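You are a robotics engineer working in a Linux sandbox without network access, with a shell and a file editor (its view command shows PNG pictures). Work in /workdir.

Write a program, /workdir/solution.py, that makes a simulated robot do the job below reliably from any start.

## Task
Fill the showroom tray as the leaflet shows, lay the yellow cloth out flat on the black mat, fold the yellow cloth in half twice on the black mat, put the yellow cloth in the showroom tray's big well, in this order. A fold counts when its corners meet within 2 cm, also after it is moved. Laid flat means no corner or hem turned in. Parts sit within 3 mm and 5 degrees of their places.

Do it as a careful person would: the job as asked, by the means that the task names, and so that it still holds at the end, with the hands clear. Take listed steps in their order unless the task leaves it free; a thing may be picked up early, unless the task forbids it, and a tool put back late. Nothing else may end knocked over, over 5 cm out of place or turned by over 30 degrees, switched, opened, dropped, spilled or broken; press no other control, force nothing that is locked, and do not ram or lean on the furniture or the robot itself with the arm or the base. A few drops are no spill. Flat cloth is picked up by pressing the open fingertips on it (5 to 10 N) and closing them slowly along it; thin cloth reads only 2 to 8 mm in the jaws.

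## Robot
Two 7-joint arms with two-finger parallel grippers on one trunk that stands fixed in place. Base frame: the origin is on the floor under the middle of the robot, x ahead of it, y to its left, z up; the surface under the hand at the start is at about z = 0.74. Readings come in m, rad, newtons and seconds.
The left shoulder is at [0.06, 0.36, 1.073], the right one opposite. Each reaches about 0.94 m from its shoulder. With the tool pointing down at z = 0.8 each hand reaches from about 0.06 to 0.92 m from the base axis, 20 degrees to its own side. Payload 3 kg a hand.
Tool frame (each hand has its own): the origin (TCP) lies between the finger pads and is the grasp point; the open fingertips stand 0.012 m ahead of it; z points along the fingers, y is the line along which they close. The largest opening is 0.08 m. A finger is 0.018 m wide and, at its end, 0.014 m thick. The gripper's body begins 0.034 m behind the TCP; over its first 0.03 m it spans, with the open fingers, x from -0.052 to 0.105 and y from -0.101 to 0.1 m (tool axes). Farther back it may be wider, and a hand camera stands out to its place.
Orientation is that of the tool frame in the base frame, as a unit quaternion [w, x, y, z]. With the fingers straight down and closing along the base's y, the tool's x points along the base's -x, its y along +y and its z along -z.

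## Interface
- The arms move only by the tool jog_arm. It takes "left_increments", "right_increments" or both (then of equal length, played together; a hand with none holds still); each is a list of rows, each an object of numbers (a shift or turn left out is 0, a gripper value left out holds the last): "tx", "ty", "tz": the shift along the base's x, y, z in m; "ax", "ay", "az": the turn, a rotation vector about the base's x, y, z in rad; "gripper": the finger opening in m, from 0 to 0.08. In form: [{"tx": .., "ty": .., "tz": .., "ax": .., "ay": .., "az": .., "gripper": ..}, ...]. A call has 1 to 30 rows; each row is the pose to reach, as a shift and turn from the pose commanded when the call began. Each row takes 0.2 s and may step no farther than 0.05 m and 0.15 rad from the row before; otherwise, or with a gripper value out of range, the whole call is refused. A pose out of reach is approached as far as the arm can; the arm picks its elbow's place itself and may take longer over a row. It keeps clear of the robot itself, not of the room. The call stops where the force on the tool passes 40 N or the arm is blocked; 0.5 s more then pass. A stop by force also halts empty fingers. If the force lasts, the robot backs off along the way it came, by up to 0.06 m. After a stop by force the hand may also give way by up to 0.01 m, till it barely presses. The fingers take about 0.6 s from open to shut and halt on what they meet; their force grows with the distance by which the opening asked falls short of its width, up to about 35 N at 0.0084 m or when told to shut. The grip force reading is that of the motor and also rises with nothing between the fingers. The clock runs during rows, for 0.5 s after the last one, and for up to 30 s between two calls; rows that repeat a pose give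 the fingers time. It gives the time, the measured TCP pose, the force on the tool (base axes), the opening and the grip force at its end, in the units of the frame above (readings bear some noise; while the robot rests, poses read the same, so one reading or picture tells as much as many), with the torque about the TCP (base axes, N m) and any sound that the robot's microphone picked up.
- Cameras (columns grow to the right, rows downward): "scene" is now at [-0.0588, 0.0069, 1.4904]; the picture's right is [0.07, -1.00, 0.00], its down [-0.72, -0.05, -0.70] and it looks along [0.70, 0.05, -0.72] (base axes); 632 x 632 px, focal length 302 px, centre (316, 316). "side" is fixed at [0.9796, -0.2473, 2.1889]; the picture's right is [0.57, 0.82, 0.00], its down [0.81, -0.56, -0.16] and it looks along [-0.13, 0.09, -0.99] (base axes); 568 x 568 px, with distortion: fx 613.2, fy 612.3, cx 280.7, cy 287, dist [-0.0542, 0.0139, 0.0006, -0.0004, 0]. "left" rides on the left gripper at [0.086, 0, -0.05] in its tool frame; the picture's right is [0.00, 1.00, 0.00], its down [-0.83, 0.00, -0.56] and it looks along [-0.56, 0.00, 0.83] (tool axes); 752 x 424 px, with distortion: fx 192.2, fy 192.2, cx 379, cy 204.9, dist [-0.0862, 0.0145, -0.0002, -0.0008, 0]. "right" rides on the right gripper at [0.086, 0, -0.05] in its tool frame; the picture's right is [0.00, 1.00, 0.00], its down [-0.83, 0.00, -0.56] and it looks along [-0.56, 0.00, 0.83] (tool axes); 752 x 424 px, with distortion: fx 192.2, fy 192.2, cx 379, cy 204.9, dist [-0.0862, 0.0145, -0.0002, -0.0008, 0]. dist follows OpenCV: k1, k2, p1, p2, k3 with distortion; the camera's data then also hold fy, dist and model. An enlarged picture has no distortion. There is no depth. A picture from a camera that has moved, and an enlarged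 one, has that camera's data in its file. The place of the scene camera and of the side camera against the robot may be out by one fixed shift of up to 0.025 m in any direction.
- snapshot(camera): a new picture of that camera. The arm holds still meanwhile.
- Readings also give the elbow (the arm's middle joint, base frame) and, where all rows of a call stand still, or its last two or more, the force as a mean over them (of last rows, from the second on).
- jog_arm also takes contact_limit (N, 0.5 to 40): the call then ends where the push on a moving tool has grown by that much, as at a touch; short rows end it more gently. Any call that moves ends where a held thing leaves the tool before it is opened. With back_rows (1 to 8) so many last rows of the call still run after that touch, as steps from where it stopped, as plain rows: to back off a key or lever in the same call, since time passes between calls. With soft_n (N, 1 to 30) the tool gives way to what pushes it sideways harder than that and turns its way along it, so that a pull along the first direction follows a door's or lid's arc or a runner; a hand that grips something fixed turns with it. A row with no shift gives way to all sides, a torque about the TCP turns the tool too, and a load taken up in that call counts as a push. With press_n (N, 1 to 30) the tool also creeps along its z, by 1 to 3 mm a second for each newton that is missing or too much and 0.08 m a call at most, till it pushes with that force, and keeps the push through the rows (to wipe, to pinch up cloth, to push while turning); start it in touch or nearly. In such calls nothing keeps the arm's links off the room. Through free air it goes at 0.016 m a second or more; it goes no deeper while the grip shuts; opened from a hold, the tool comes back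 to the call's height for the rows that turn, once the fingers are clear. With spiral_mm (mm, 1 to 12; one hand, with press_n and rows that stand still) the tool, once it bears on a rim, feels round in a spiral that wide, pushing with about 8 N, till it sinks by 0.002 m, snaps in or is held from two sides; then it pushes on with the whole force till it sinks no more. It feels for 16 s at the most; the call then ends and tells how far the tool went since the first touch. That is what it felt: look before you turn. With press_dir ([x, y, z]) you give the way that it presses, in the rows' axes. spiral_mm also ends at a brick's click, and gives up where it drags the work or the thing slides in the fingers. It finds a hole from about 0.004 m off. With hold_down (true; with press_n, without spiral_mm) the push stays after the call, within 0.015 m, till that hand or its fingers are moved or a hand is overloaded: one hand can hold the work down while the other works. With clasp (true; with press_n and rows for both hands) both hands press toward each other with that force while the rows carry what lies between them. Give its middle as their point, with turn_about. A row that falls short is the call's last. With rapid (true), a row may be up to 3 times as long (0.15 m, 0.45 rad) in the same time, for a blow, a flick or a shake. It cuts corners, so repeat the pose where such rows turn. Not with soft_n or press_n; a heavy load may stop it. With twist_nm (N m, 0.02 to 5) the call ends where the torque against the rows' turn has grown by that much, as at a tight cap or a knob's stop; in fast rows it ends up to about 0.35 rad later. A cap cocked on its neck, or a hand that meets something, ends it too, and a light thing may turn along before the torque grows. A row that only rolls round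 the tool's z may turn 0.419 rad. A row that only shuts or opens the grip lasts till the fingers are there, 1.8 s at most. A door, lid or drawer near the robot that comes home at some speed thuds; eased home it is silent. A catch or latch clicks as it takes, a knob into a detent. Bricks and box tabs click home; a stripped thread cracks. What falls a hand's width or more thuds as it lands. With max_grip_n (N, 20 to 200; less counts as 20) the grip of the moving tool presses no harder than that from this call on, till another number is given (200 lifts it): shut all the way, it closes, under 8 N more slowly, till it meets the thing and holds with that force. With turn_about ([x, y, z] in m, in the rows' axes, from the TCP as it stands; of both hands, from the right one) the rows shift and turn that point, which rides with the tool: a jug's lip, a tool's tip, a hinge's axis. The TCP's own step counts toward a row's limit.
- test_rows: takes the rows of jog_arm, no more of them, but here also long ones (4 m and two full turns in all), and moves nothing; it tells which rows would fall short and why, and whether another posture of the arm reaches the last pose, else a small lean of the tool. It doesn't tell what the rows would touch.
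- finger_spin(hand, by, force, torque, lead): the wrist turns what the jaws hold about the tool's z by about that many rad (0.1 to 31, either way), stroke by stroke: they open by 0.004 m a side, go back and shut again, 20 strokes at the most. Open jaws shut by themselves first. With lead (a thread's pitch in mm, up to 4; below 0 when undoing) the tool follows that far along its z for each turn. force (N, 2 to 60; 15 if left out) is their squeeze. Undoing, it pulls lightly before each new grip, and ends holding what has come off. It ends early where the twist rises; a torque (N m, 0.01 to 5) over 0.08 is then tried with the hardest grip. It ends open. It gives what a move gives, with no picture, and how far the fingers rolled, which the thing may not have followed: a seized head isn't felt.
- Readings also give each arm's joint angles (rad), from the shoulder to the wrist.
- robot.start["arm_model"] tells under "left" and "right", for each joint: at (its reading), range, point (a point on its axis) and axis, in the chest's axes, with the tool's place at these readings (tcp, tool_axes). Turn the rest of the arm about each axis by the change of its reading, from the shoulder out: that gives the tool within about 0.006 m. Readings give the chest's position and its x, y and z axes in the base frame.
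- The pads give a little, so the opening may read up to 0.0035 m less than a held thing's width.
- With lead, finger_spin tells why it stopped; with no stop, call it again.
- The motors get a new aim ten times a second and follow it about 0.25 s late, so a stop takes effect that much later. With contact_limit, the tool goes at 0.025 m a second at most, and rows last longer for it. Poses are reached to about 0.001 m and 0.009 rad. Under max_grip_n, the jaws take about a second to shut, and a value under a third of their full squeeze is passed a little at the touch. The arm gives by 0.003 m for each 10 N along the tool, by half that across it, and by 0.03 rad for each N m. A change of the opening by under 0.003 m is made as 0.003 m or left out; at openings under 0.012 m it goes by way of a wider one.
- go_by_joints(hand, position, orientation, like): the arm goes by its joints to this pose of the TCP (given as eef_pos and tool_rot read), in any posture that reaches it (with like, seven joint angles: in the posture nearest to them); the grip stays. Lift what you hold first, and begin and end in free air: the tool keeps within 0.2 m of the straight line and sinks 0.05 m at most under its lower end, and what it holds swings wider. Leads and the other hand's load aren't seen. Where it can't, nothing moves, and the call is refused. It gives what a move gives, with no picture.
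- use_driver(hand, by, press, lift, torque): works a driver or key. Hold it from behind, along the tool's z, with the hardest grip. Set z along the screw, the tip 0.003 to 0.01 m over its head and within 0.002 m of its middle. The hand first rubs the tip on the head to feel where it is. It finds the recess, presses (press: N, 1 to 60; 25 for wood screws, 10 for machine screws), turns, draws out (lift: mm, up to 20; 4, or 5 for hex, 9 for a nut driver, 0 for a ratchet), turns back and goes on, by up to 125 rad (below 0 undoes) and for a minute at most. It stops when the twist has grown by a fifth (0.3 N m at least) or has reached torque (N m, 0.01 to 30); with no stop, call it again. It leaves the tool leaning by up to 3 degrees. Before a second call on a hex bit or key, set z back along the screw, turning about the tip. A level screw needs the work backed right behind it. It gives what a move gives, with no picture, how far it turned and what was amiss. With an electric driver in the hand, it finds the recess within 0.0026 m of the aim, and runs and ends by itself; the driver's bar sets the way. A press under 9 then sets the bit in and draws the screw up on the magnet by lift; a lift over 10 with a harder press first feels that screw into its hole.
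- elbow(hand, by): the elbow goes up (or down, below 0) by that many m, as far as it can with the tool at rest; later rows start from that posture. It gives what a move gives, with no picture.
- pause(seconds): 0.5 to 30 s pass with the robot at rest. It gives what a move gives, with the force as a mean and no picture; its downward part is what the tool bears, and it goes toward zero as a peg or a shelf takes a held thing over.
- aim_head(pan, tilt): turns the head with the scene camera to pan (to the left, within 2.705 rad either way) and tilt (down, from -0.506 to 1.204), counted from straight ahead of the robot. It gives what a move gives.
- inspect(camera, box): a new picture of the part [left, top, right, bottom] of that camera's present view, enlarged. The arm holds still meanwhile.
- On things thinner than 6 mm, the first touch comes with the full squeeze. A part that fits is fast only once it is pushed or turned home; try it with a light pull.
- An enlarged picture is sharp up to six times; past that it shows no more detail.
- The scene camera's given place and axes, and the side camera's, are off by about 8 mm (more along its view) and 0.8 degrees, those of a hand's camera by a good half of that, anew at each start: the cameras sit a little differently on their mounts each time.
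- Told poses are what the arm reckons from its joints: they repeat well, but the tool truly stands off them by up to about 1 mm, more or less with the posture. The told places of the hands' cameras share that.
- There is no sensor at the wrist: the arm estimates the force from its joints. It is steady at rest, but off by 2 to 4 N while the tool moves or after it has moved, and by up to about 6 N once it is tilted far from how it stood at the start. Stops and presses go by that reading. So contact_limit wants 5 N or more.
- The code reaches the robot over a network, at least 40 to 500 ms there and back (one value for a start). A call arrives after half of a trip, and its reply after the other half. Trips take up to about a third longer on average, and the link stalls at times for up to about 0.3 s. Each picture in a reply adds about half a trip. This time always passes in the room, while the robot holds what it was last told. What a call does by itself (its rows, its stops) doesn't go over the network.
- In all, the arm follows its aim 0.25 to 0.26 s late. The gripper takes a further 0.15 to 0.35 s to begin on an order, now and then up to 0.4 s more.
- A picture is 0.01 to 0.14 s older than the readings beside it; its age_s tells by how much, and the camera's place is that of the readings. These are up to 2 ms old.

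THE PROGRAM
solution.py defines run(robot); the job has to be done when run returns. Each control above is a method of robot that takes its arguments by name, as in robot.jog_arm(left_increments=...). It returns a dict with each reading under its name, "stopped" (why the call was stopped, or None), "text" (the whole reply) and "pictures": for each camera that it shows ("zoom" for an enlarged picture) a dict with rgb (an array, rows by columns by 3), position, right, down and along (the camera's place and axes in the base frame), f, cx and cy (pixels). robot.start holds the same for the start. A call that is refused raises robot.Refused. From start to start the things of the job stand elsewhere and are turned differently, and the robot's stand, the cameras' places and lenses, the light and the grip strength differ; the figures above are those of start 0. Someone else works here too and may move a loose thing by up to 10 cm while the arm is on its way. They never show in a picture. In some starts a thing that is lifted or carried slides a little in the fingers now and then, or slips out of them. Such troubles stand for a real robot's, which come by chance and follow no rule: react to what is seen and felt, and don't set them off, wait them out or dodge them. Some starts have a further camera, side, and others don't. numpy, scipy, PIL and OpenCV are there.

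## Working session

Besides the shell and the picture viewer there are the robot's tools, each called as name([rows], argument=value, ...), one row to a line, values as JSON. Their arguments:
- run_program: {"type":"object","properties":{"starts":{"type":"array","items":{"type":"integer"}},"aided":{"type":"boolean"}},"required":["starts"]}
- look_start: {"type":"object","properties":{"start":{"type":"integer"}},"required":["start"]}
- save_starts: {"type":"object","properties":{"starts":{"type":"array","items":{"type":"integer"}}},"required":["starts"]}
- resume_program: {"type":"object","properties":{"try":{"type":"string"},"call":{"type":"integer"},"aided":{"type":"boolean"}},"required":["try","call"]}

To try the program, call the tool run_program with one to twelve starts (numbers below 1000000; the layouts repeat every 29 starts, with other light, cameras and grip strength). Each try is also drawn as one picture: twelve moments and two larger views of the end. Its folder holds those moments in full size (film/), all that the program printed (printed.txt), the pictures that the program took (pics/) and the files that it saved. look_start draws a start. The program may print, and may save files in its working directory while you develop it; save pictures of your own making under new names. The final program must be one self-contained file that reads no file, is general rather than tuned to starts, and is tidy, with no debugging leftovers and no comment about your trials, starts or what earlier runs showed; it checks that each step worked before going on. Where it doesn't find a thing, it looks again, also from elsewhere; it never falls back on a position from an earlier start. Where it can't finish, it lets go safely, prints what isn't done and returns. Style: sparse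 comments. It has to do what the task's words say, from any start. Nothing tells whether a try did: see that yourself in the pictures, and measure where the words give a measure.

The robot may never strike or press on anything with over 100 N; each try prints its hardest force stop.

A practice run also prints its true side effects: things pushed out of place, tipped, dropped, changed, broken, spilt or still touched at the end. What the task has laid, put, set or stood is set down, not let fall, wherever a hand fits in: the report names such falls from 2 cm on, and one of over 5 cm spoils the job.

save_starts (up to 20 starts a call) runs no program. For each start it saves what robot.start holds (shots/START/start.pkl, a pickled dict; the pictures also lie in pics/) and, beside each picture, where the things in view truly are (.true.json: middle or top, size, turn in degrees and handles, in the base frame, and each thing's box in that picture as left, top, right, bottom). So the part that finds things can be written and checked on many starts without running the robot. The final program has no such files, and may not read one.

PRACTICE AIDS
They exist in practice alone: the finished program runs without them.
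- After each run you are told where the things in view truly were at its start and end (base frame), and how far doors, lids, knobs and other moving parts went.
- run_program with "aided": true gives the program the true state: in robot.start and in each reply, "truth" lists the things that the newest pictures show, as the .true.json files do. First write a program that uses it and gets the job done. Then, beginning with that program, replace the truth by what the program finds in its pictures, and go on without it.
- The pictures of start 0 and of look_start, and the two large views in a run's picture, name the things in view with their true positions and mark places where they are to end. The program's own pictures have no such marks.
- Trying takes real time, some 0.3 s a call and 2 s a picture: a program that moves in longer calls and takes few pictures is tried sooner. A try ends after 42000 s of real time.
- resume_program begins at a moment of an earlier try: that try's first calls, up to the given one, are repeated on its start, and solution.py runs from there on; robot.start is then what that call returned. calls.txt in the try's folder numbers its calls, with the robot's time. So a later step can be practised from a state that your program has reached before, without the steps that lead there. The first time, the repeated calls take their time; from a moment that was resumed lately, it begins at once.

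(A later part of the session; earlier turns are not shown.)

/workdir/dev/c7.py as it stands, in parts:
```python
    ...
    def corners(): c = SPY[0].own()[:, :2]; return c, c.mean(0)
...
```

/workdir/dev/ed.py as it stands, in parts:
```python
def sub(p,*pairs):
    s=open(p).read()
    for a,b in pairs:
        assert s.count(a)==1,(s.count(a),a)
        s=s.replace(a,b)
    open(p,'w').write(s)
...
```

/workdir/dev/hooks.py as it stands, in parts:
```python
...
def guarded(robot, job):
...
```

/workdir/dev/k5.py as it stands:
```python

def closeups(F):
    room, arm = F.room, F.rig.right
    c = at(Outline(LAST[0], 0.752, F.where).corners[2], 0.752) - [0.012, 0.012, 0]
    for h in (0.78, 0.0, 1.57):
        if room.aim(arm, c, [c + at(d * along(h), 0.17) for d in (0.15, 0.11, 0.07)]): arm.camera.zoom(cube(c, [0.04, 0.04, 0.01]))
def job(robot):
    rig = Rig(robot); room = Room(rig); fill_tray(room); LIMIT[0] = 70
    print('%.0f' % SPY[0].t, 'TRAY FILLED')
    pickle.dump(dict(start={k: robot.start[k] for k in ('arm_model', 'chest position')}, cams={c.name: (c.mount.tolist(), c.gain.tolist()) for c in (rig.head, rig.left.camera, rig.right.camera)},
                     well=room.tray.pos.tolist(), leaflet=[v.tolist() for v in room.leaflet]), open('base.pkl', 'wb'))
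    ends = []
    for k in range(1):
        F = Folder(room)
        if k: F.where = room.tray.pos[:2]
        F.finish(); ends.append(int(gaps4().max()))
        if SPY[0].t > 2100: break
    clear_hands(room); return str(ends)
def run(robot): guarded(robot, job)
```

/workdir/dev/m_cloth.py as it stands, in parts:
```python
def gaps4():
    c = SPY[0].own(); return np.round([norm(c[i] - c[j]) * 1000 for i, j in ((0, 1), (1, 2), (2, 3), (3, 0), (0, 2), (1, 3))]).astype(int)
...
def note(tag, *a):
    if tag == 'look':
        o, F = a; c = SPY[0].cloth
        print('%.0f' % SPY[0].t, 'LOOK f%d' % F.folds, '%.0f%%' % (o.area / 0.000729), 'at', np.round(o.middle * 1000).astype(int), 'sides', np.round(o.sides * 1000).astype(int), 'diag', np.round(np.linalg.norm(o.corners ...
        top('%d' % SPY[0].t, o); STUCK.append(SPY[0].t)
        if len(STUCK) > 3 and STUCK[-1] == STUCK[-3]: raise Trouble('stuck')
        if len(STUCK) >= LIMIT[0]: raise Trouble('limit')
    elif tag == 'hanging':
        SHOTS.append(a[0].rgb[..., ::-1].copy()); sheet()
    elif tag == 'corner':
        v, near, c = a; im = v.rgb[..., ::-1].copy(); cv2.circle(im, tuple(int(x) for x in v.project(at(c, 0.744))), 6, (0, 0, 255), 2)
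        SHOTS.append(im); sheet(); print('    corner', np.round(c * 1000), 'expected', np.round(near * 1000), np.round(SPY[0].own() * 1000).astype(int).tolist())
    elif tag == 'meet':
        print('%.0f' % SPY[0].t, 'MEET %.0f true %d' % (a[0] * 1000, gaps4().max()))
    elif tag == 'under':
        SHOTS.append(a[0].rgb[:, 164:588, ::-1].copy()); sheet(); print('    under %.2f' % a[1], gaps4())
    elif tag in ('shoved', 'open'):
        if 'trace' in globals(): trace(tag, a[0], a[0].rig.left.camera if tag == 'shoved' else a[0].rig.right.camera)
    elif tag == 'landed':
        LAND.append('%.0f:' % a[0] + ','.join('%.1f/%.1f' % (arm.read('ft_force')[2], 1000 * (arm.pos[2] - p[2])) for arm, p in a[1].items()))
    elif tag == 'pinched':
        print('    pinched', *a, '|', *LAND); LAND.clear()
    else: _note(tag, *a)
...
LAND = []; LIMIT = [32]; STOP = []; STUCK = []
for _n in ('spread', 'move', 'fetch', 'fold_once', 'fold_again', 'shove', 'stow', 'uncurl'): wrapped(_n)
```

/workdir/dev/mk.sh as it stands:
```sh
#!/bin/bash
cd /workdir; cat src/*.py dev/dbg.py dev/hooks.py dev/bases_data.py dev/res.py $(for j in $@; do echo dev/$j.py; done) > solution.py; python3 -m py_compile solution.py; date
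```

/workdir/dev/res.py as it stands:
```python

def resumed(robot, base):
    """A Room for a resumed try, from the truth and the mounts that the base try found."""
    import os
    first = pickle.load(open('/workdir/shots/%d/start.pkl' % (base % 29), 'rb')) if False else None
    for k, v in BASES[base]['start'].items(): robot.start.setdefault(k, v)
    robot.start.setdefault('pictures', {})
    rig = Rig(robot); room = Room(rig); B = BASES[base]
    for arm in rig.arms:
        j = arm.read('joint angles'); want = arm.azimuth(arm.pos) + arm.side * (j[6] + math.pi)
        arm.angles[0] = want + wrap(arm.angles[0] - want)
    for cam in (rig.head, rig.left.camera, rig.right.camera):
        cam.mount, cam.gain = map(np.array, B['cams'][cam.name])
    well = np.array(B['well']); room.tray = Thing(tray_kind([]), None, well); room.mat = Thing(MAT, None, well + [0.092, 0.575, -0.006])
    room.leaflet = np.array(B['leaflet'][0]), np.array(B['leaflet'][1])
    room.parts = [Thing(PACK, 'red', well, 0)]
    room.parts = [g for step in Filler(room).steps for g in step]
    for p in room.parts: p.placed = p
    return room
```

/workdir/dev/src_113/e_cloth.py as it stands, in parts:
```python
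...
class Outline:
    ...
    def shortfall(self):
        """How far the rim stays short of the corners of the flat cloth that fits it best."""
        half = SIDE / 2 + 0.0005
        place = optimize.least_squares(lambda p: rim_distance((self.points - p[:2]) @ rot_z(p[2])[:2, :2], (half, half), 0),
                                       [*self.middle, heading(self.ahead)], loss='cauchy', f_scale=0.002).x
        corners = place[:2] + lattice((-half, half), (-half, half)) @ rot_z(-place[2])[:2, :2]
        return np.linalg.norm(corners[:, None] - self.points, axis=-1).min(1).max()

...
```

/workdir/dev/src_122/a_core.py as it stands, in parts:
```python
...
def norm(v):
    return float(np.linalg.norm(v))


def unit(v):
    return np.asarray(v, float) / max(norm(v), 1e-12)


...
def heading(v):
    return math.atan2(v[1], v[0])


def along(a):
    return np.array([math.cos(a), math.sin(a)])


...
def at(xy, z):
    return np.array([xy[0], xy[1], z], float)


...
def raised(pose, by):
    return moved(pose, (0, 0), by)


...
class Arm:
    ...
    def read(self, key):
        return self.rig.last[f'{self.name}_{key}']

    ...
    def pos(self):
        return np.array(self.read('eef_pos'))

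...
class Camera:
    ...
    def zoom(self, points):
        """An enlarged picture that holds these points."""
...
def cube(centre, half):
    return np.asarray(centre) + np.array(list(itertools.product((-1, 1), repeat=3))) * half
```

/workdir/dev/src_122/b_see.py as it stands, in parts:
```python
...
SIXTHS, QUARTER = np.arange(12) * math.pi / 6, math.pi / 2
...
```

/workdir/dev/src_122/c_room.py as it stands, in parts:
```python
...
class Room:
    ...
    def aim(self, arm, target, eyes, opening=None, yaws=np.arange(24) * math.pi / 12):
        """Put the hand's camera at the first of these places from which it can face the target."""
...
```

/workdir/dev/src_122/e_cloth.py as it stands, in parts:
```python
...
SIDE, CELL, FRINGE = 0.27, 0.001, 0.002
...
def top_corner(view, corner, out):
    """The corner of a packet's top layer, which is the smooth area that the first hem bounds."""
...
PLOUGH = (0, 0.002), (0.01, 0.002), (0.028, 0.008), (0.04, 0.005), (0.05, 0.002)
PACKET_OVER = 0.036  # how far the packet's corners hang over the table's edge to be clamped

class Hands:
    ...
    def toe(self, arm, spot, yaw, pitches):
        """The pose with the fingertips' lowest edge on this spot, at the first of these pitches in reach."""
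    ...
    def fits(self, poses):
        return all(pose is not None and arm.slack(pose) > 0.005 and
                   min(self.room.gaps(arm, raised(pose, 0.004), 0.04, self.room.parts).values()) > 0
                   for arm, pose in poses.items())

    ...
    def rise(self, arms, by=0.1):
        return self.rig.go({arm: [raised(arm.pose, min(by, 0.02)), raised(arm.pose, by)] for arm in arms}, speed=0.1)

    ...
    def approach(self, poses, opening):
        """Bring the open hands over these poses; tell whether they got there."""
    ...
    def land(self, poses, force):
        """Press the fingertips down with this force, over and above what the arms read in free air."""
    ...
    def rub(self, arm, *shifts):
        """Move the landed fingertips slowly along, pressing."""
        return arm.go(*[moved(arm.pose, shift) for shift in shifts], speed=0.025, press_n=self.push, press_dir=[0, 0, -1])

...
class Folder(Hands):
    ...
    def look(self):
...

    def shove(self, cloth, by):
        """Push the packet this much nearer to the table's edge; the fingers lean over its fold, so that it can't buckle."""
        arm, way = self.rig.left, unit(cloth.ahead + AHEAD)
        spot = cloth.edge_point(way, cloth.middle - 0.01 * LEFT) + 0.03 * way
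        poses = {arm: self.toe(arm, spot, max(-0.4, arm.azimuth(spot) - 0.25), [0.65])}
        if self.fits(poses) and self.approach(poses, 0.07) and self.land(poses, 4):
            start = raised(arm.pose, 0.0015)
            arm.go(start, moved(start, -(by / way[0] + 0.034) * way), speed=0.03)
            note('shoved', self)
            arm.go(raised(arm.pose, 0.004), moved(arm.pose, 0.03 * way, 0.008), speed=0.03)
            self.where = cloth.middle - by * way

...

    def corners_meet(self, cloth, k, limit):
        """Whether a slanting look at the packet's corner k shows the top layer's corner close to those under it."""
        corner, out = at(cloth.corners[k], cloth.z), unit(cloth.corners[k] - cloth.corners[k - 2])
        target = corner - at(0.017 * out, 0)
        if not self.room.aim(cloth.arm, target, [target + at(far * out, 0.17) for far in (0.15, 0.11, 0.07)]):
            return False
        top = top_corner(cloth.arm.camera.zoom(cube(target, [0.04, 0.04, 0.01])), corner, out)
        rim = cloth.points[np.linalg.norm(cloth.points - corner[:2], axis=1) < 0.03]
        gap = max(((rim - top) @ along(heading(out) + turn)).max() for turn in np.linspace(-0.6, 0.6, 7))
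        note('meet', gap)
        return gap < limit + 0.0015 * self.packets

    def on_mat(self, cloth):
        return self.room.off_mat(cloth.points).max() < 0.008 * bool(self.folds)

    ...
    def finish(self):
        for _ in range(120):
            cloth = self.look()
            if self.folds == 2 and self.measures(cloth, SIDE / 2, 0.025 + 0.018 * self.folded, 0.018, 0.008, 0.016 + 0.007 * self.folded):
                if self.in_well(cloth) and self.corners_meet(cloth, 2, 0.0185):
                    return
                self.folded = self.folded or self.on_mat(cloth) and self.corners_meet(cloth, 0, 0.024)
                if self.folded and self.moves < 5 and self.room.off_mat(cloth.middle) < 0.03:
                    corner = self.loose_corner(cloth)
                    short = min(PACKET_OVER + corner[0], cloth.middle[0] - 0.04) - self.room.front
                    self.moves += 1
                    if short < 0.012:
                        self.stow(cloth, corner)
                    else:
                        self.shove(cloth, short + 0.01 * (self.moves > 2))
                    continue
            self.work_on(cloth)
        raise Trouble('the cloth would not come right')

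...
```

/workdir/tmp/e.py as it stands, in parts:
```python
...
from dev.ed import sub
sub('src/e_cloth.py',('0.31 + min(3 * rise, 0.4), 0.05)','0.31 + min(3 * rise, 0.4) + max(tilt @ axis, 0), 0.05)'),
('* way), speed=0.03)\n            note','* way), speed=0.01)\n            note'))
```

View /tmp/mat122.png

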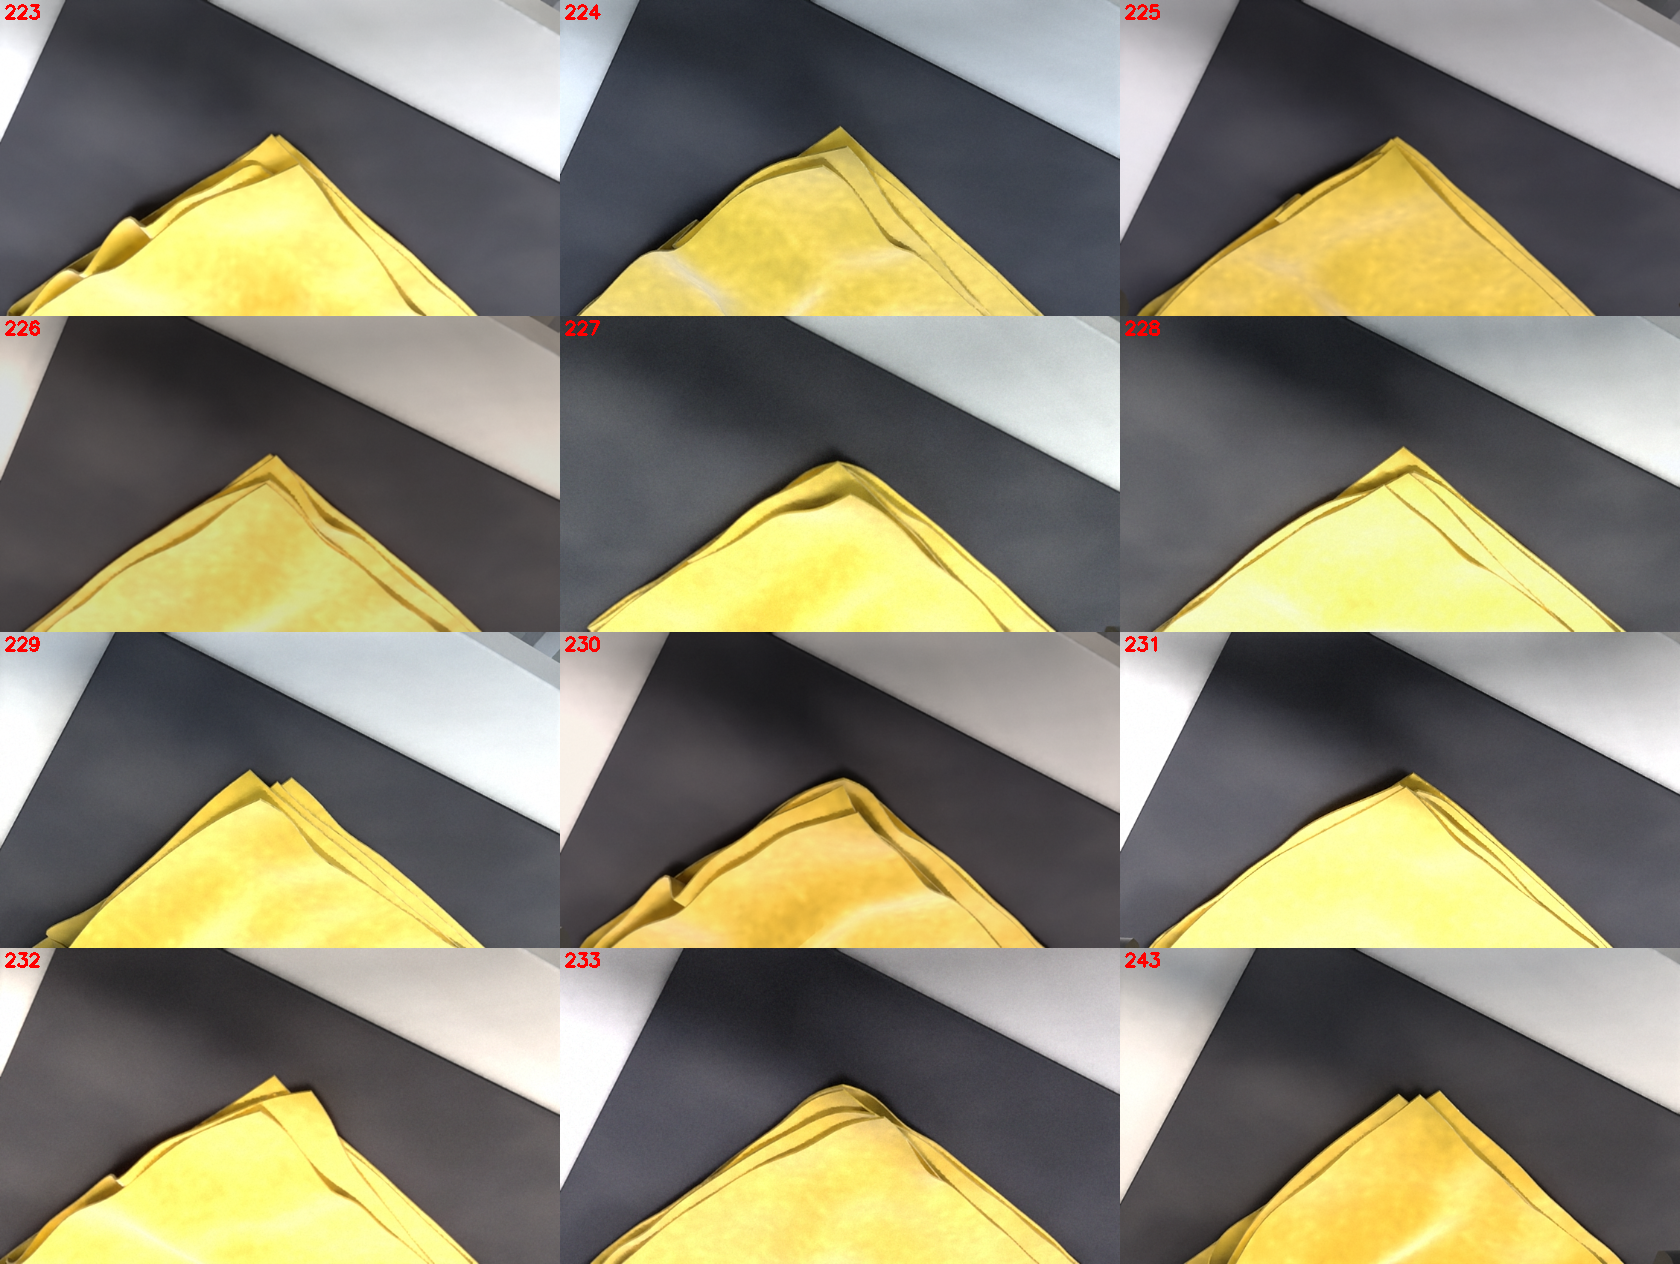

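```bash
cd /workdir; python3 - <<'E'
import sys; sys.path.insert(0,'dev')
from ed import sub
sub('src/e_cloth.py',
('''    def corners_meet(self, cloth, k, limit):
        """Whether a slanting look at the packet's corner k shows the top layer's corner close to those under it."""
        corner, out = at(cloth.corners[k], cloth.z), unit(cloth.corners[k] - cloth.corners[k - 2])
        target = corner - at(0.017 * out, 0)
        if not self.room.aim(cloth.arm, target, [target + at(far * out, 0.17) for far in (0.15, 0.11, 0.07)]):
            return False
        top = top_corner(cloth.arm.camera.zoom(cube(target, [0.04, 0.04, 0.01])), corner, out)
        rim = cloth.points[np.linalg.norm(cloth.points - corner[:2], axis=1) < 0.03]
        gap = max(((rim - top) @ along(heading(out) + turn)).max() for turn in np.linspace(-0.6, 0.6, 7))
        note('meet', gap)
        return gap < limit + 0.0015 * self.packets
''','''    def shortfall(self, cloth, k):
        """By how much and which way the top layer falls short of the packet's corner k, in a slanting look."""
        corner, out = at(cloth.corners[k], cloth.z), unit(cloth.corners[k] - cloth.corners[k - 2])
        target = corner - at(0.017 * out, 0)
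        if not self.room.aim(cloth.arm, target, [target + at(far * out, 0.17) for far in (0.15, 0.11, 0.07)]):
            return SIDE * out
        top = top_corner(cloth.arm.camera.zoom(cube(target, [0.04, 0.04, 0.01])), corner, out)
        rim = cloth.points[np.linalg.norm(cloth.points - corner[:2], axis=1) < 0.03]
        gap = max((way * ((rim - top) @ way).max() for way in map(along, heading(out) + np.linspace(-0.6, 0.6, 7))), key=norm)
        note('meet', norm(gap), gap)
        return gap

    def corners_meet(self, cloth, k, limit):
        return norm(self.shortfall(cloth, k)) < limit + 0.0015 * self.packets

    def dress(self, cloth, k, shift):
        """Stroke the packet's upper layers out by this shift, toward the corners under them."""
        arm, spot = cloth.arm, cloth.corners[k] - shift + INSIDE * unit(cloth.middle - cloth.corners[k])
        for pitch, turn in itertools.product((0, 0.2, 0.4), (-1, 1, 0, 2)):
            pose = self.toe(arm, spot, heading(shift) + turn * QUARTER, [pitch])
            poses = {arm: None if pose is None else raised(pose, cloth.z + 0.004 - self.surface)}
            if self.fits(poses):
                if self.approach(poses, 0) and self.land(poses, 4):
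                    note('open', self)
                    self.rub(arm, shift)
                self.rise([arm], 0.06)
                return
'''),("PACKET_OVER = 0.036","INSIDE = 0.03\nPACKET_OVER = 0.036"))
sub('dev/m_cloth.py',("'MEET %.0f true %d' % (a[0] * 1000, gaps4().max()))","'MEET %.0f true %d' % (a[0] * 1000, gaps4().max()), np.round(a[1] * 1000))"))
E
cat > dev/d1.py <<'E'

BASE, K = 196, 2
def job(robot):
    room = resumed(robot, BASE); F = Folder(room); F.where = room.tray.pos[:2] if K else room.mat.pos[:2] - [0.07, 0.06]; F.folds = 2
    for n in range(4):
        cloth = F.look(); gap = F.shortfall(cloth, K)
        if n == 3 or norm(gap) < 0.009: break
        F.dress(cloth, K, gap - 0.007 * unit(gap))
    return 'done'
def run(robot): guarded(robot, job)
E
dev/mk.sh m_cloth d1
```

```text
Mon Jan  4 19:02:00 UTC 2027
```

resume_program(try="119_start196", call=511, aided=true)

```text
start 196: the program ran to its end; ended at 1100 s after 41 calls; force stops 0; side effects: none; picture: runs/123_start196/film.png
truly, at the start (base frame, m): small cleaner bottle middle [0.666, 0.041, 0.78], turned -139.0 degrees; round watch charger middle [0.658, -0.027, 0.746], turned -67.0 degrees; green watch head middle [0.725, -0.191, 0.745], turned -82.0 degrees; green strap pack middle [0.531, 0.086, 0.773], turned 43.0 degrees; round watch charger middle [0.655, -0.112, 0.746], turned 177.0 degrees; purple watch head middle [0.84, -0.003, 0.745], turned -85.0 degrees; purple strap pack middle [0.74, -0.036, 0.772], turned 12.0 degrees; round watch charger middle [0.771, 0.038, 0.746], turned 48.0 degrees; orange watch head middle [0.607, -0.168, 0.745], turned 177.0 degrees; orange strap pack middle [0.562, -0.091, 0.772], turned 5.0 degrees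; round watch charger middle [0.803, -0.153, 0.746], turned 164.0 degrees; red watch head middle [0.79, -0.093, 0.745], turned 156.0 degrees; red strap pack middle [0.548, -0.003, 0.772], turned 29.0 degrees; yellow cloth middle [0.697, 0.241, 0.76], its own corners [[0.687, 0.341, 0.743], [0.678, 0.256, 0.745], [0.68, 0.109, 0.743], [0.628, 0.239, 0.744]], 26% lying open; black mat top [0.73, 0.24, 0.742], turned -90.0 degrees; showroom tray's big well top [0.638, -0.335, 0.748], turned -90.0 degrees
truly, at the end (base frame, m): small cleaner bottle middle [0.847, -0.475, 0.788], turned -138.0 degrees; round watch charger middle [0.848, -0.425, 0.754], turned 71.0 degrees; green watch head middle [0.77, -0.281, 0.753], turned -91.0 degrees; green strap pack middle [0.574, -0.47, 0.78], turned 90.0 degrees; round watch charger middle [0.848, -0.326, 0.754], turned 147.0 degrees; purple watch head middle [0.77, -0.343, 0.753], turned -90.0 degrees; purple strap pack middle [0.617, -0.47, 0.78], turned 90.0 degrees; round watch charger middle [0.847, -0.375, 0.754], turned 3.0 degrees; orange watch head middle [0.77, -0.406, 0.753], turned -90.0 degrees; orange strap pack middle [0.662, -0.47, 0.78], turned 90.0 degrees; round watch charger middle [0.848, -0.275, 0.754], turned 164.0 degrees; red watch head middle [0.77, -0.469, 0.753], turned -90.0 degrees; red strap pack middle [0.706, -0.47, 0.78], turned 90.0 degrees; yellow cloth middle [0.643, -0.34, 0.754], its own corners [[0.696, -0.26, 0.751], [0.699, -0.269, 0.749], [0.702, -0.27, 0.751], [0.699, -0.276, 0.751]], 25% lying open; black mat top [0.73, 0.24, 0.742], turned -90.0 degrees; showroom tray's big well top [0.638, -0.335, 0.748], turned -90.0 degrees
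done
```

```bash
cd /workdir; sed -E 's/sides.*\| open [0-9.]+//' runs/123_start196/log.txt | cut -c1-220; sed -i 's/^BASE, K = .*/BASE, K = 204, 2/' dev/d1.py; dev/mk.sh m_cloth d1
```

```text
1032 LOOK f2 27% at [ 641 -342]  gaps [11 10  4 22 20 12] top 0.774 [[696, -260, 751], [699, -270, 749], [701, -279, 753], [698, -282, 752]]
1037 MEET 21 true 22 [ 2. 21.]
1054 LOOK f2 26% at [ 641 -341]  gaps [10  3  8 19 12 10] top 0.772 [[696, -260, 751], [699, -269, 749], [701, -271, 750], [699, -279, 751]]
1058 MEET 12 true 19 [ 1. 12.]
1074 LOOK f2 26% at [ 642 -340]  gaps [10  3  7 17 11  8] top 0.772 [[696, -260, 751], [699, -269, 749], [701, -270, 751], [699, -277, 751]]
1079 MEET 11 true 17 [ 1. 11.]
1095 LOOK f2 26% at [ 642 -341]  gaps [10  4  7 16 12  7] top 0.772 [[696, -260, 751], [699, -269, 749], [702, -270, 751], [699, -276, 751]]
1099 MEET 10 true 16 [ 1. 10.]
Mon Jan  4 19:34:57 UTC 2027
```

resume_program(try="120_start204", call=586, aided=true)

```text
start 204: the program ran to its end; ended at 1250 s after 41 calls; force stops 0; side effects: none; picture: runs/124_start204/film.png
truly, at the start (base frame, m): small cleaner bottle middle [0.679, 0.065, 0.78], turned 163.0 degrees; round watch charger middle [0.832, 0.011, 0.746], turned 148.0 degrees; green watch head middle [0.709, -0.142, 0.745], turned -85.0 degrees; green strap pack middle [0.742, -0.014, 0.772], turned -132.0 degrees; round watch charger middle [0.561, -0.092, 0.746], turned 47.0 degrees; purple watch head middle [0.871, -0.069, 0.745], turned -19.0 degrees; purple strap pack middle [0.59, 0.061, 0.772], turned -162.0 degrees; round watch charger middle [0.632, -0.087, 0.746], turned -157.0 degrees; orange watch head middle [0.645, -0.025, 0.745], turned 94.0 degrees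; orange strap pack middle [0.863, -0.132, 0.772], turned 0.0 degrees; round watch charger middle [0.767, 0.049, 0.746], turned -39.0 degrees; red watch head middle [0.603, -0.156, 0.745], turned -119.0 degrees; red strap pack middle [0.539, 0.065, 0.772], turned -93.0 degrees; yellow cloth middle [0.74, 0.292, 0.757], its own corners [[0.699, 0.39, 0.743], [0.716, 0.303, 0.744], [0.758, 0.149, 0.743], [0.662, 0.289, 0.746]], 28% lying open; black mat top [0.73, 0.29, 0.742], turned -90.0 degrees; showroom tray's big well top [0.638, -0.285, 0.748], turned -90.0 degrees
truly, at the end (base frame, m): small cleaner bottle middle [0.848, -0.425, 0.788], turned 162.0 degrees; round watch charger middle [0.847, -0.325, 0.754], turned 87.0 degrees; green watch head middle [0.77, -0.232, 0.753], turned -90.0 degrees; green strap pack middle [0.574, -0.421, 0.78], turned -91.0 degrees; round watch charger middle [0.848, -0.225, 0.754], turned 76.0 degrees; purple watch head middle [0.77, -0.295, 0.753], turned -90.0 degrees; purple strap pack middle [0.618, -0.421, 0.78], turned -90.0 degrees; round watch charger middle [0.848, -0.274, 0.754], turned -142.0 degrees; orange watch head middle [0.77, -0.356, 0.753], turned -91.0 degrees; orange strap pack middle [0.662, -0.421, 0.78], turned -90.0 degrees; round watch charger middle [0.848, -0.375, 0.754], turned -84.0 degrees; red watch head middle [0.77, -0.419, 0.753], turned -89.0 degrees; red strap pack middle [0.706, -0.421, 0.78], turned -90.0 degrees; yellow cloth middle [0.644, -0.29, 0.755], its own corners [[0.705, -0.229, 0.752], [0.7, -0.228, 0.752], [0.71, -0.229, 0.761], [0.71, -0.239, 0.749]], 24% lying open; black mat top [0.73, 0.29, 0.742], turned -90.0 degrees; showroom tray's big well top [0.638, -0.285, 0.748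], turned -90.0 degrees
done
```

```bash
cd /workdir; sed -E 's/sides.*\| open [0-9.]+//' runs/124_start204/log.txt | cut -c1-220; for r in runs/119_* runs/120_* runs/121_*; do grep -B1 MEET $r/log.txt | grep -A1 -E "LOOK f2.* at \[ *6[0-9]+ +[0-9]" | tr '\n' ' ' | sed -E 's/ -- /\n/g' | sed -E "s/LOOK.*top [0-9.]+//; s/^/$(basename $r) /"; echo; done | grep MEET
```

```text
1184 LOOK f2 28% at [ 637 -297]  gaps [ 8  4 18 14  6 20] top 0.777 [[702, -228, 754], [694, -228, 755], [697, -229, 758], [709, -239, 749]]
1188 MEET 17 true 20 [17.  3.]
1204 LOOK f2 28% at [ 640 -295]  gaps [ 7 11 17 12  9 17] top 0.778 [[705, -229, 752], [698, -227, 753], [706, -228, 761], [710, -239, 749]]
1209 MEET 11 true 17 [11.  2.]
1225 LOOK f2 28% at [ 641 -295]  gaps [ 5 11 16 12  9 16] top 0.778 [[705, -229, 752], [700, -227, 753], [708, -229, 761], [710, -239, 749]]
1229 MEET 11 true 16 [11.  2.]
1245 LOOK f2 27% at [ 643 -295]  gaps [ 5 13 16 12 10 15] top 0.779 [[705, -229, 752], [700, -228, 752], [710, -229, 761], [710, -239, 749]]
1250 MEET 11 true 16 [11.  1.]
119_start194 1083  [[573, 178, 753], [574, 185, 744], [573, 180, 743], [583, 172, 750]] 1091 MEET 18 true 17 
119_start195 1003  [[573, 121, 745], [588, 119, 756], [573, 121, 743], [579, 127, 744]] 1011 MEET 25 true 20 
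119_start196 918  [[576, 142, 747], [585, 130, 751], [583, 123, 747], [586, 126, 747]] 927 MEET 17 true 20 
119_start197 1066  [[576, 234, 743], [581, 245, 744], [579, 240, 743], [586, 231, 744]] 1075 MEET 11 true 15 
119_start198 787  [[581, 72, 746], [586, 70, 753], [578, 70, 745], [587, 94, 751]] 795 MEET 18 true 26 
119_start199 1635  [[585, 78, 758], [584, 77, 751], [579, 70, 743], [591, 70, 751]] 1643 MEET 18 true 18 
119_start200 952  [[588, 120, 747], [585, 117, 746], [580, 115, 743], [583, 118, 743]] 960 MEET 12 true 10 
119_start201 842  [[593, 68, 748], [592, 64, 748], [592, 69, 745], [592, 70, 743]] 851 MEET 11 true 8
119_start201 1379  [[571, 81, 748], [583, 76, 748], [576, 82, 745], [579, 82, 745]] 1388 MEET 17 true 13 
120_start202 1024  [[581, 148, 752], [584, 135, 744], [581, 132, 743], [596, 136, 750]] 1032 MEET 20 true 19 
120_start203 1144  [[580, 112, 758], [579, 112, 746], [578, 118, 749], [577, 118, 743]] 1152 MEET 18 true 16 
120_start204 1052  [[569, 174, 747], [572, 180, 743], [571, 176, 743], [581, 169, 752]] 1060 MEET 19 true 17 
120_start208 835  [[585, 185, 747], [580, 182, 743], [581, 183, 744], [586, 183, 745]] 844 MEET 12 true 7 
120_start209 820  [[583, 82, 749], [589, 79, 753], [582, 80, 743], [588, 84, 744]] 829 MEET 15 true 12 
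120_start211 912  [[579, 84, 747], [589, 78, 748], [578, 84, 743], [585, 90, 744]] 922 MEET 16 true 13 
120_start212 958  [[582, 142, 747], [587, 132, 744], [581, 129, 743], [591, 130, 750]] 966 MEET 16 true 15 
120_start213 1904  [[585, 239, 749], [596, 238, 756], [586, 242, 744], [583, 245, 745]] 1912 MEET 22 true 18 
121_start214 1582  [[582, 140, 750], [590, 144, 745], [576, 135, 746], [576, 138, 745]] 1591 MEET 14 true 17 
121_start215 847  [[582, 138, 749], [591, 130, 750], [579, 133, 743], [586, 139, 745]] 855 MEET 16 true 14 
121_start216 1322  [[580, 137, 746], [584, 133, 744], [580, 134, 743], [592, 127, 758]] 1331 MEET 33 true 20
121_start216 1808  [[576, 127, 744], [578, 128, 745], [577, 131, 751], [573, 126, 743]] 1817 MEET 15 true 10 
121_start217 839  [[586, 89, 745], [596, 78, 752], [582, 77, 743], [587, 82, 744]] 848 MEET 24 true 17 
121_start218 1445  [[584, 227, 751], [579, 234, 743], [579, 236, 744], [582, 225, 748]] 1453 MEET 14 true 12 
121_start219 887  [[578, 75, 745], [591, 69, 756], [582, 75, 743], [585, 77, 744]] 896 MEET 24 true 18 
121_start220 1033  [[578, 89, 747], [588, 82, 749], [581, 81, 743], [585, 86, 744]] 1042 MEET 17 true 12 
121_start221 1149  [[573, 118, 750], [576, 115, 750], [574, 112, 748], [581, 113, 745]] 1159 MEET 13 true 11 
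121_start222 858  [[581, 94, 745], [581, 83, 745], [583, 81, 745], [590, 83, 748]] 866 MEET 17 true 15 
121_start236 2281  [[564, 137, 746], [578, 132, 753], [577, 128, 745], [577, 131, 748]] 2290 MEET 21 true 16
121_start236 2913  [[577, 126, 744], [588, 132, 746], [575, 130, 748], [573, 125, 743]] 2923 MEET 11 true 17 
121_start242 1992  [[582, 240, 751], [578, 233, 743], [576, 237, 746], [579, 237, 752]] 2000 MEET 15 true 11
121_start242 3255  [[580, 248, 743], [592, 252, 752], [580, 257, 753], [584, 253, 750]] 3263 MEET 42 true 16 
```

```bash
cd /workdir; python3 - <<'E'
import sys,re; sys.path.insert(0,'dev')
from ed import sub
s=open('src/e_cloth.py').read()
a=s.index("    def corners_meet("); b=s.index("    def on_mat(")
s=s[:a]+'''    def corners_meet(self, cloth, k, slack):
        """Whether the layers end together at the packet's corner k, if need be after a stroke or two.

        The slack is how far a top corner seems to fall short there just by standing up.
        """
        gaps = [self.shortfall(cloth, k)]
        while norm(gaps[-1]) > slack + 0.0075 and len(gaps) < 3:
            self.dress(cloth, k, min(norm(gaps[-1]) - slack, 0.015) * unit(gaps[-1]))
            cloth = self.look()
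            gaps.append(self.shortfall(cloth, k))
        # A stroke takes the hidden layers along only half as far as the top one.
        return (max(map(norm, gaps)) + norm(gaps[-1])) / 2 < slack + 0.0135 + 0.0015 * self.packets

'''+s[b:]
open('src/e_cloth.py','w').write(s)
sub('src/e_cloth.py',("INSIDE = 0.03\n",""),
("    def shove(self, cloth, by):",'''    def dress(self, cloth, k, shift):
        """Stroke the packet's upper layers out by this shift, toward its corner k."""
        arm, spot = cloth.arm, cloth.corners[k] - shift + 0.03 * unit(cloth.middle - cloth.corners[k])
        for pitch, turn in itertools.product((0, 0.2, 0.4), (-1, 1, 0, 2)):
            pose = self.toe(arm, spot, heading(shift) + turn * QUARTER, [pitch])
            poses = {arm: None if pose is None else raised(pose, cloth.z + 0.004 - self.surface)}
            if self.fits(poses):
                if self.approach(poses, 0) and self.land(poses, 4):
                    self.rub(arm, shift)
                self.rise([arm], 0.06)
                return

    def shove(self, cloth, by):'''),
("self.corners_meet(cloth, 2, 0.0185)","self.corners_meet(cloth, 2, 0.005)"),("self.corners_meet(cloth, 0, 0.024)","self.corners_meet(cloth, 0, 0.0105)"))
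sub('dev/m_cloth.py',("'stow', 'uncurl')","'stow', 'uncurl', 'dress')"))
sub('dev/k5.py',("LIMIT[0] = 70","LIMIT[0] = 50"))
E
dev/mk.sh m_cloth k5
```

```text
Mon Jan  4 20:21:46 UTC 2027
```

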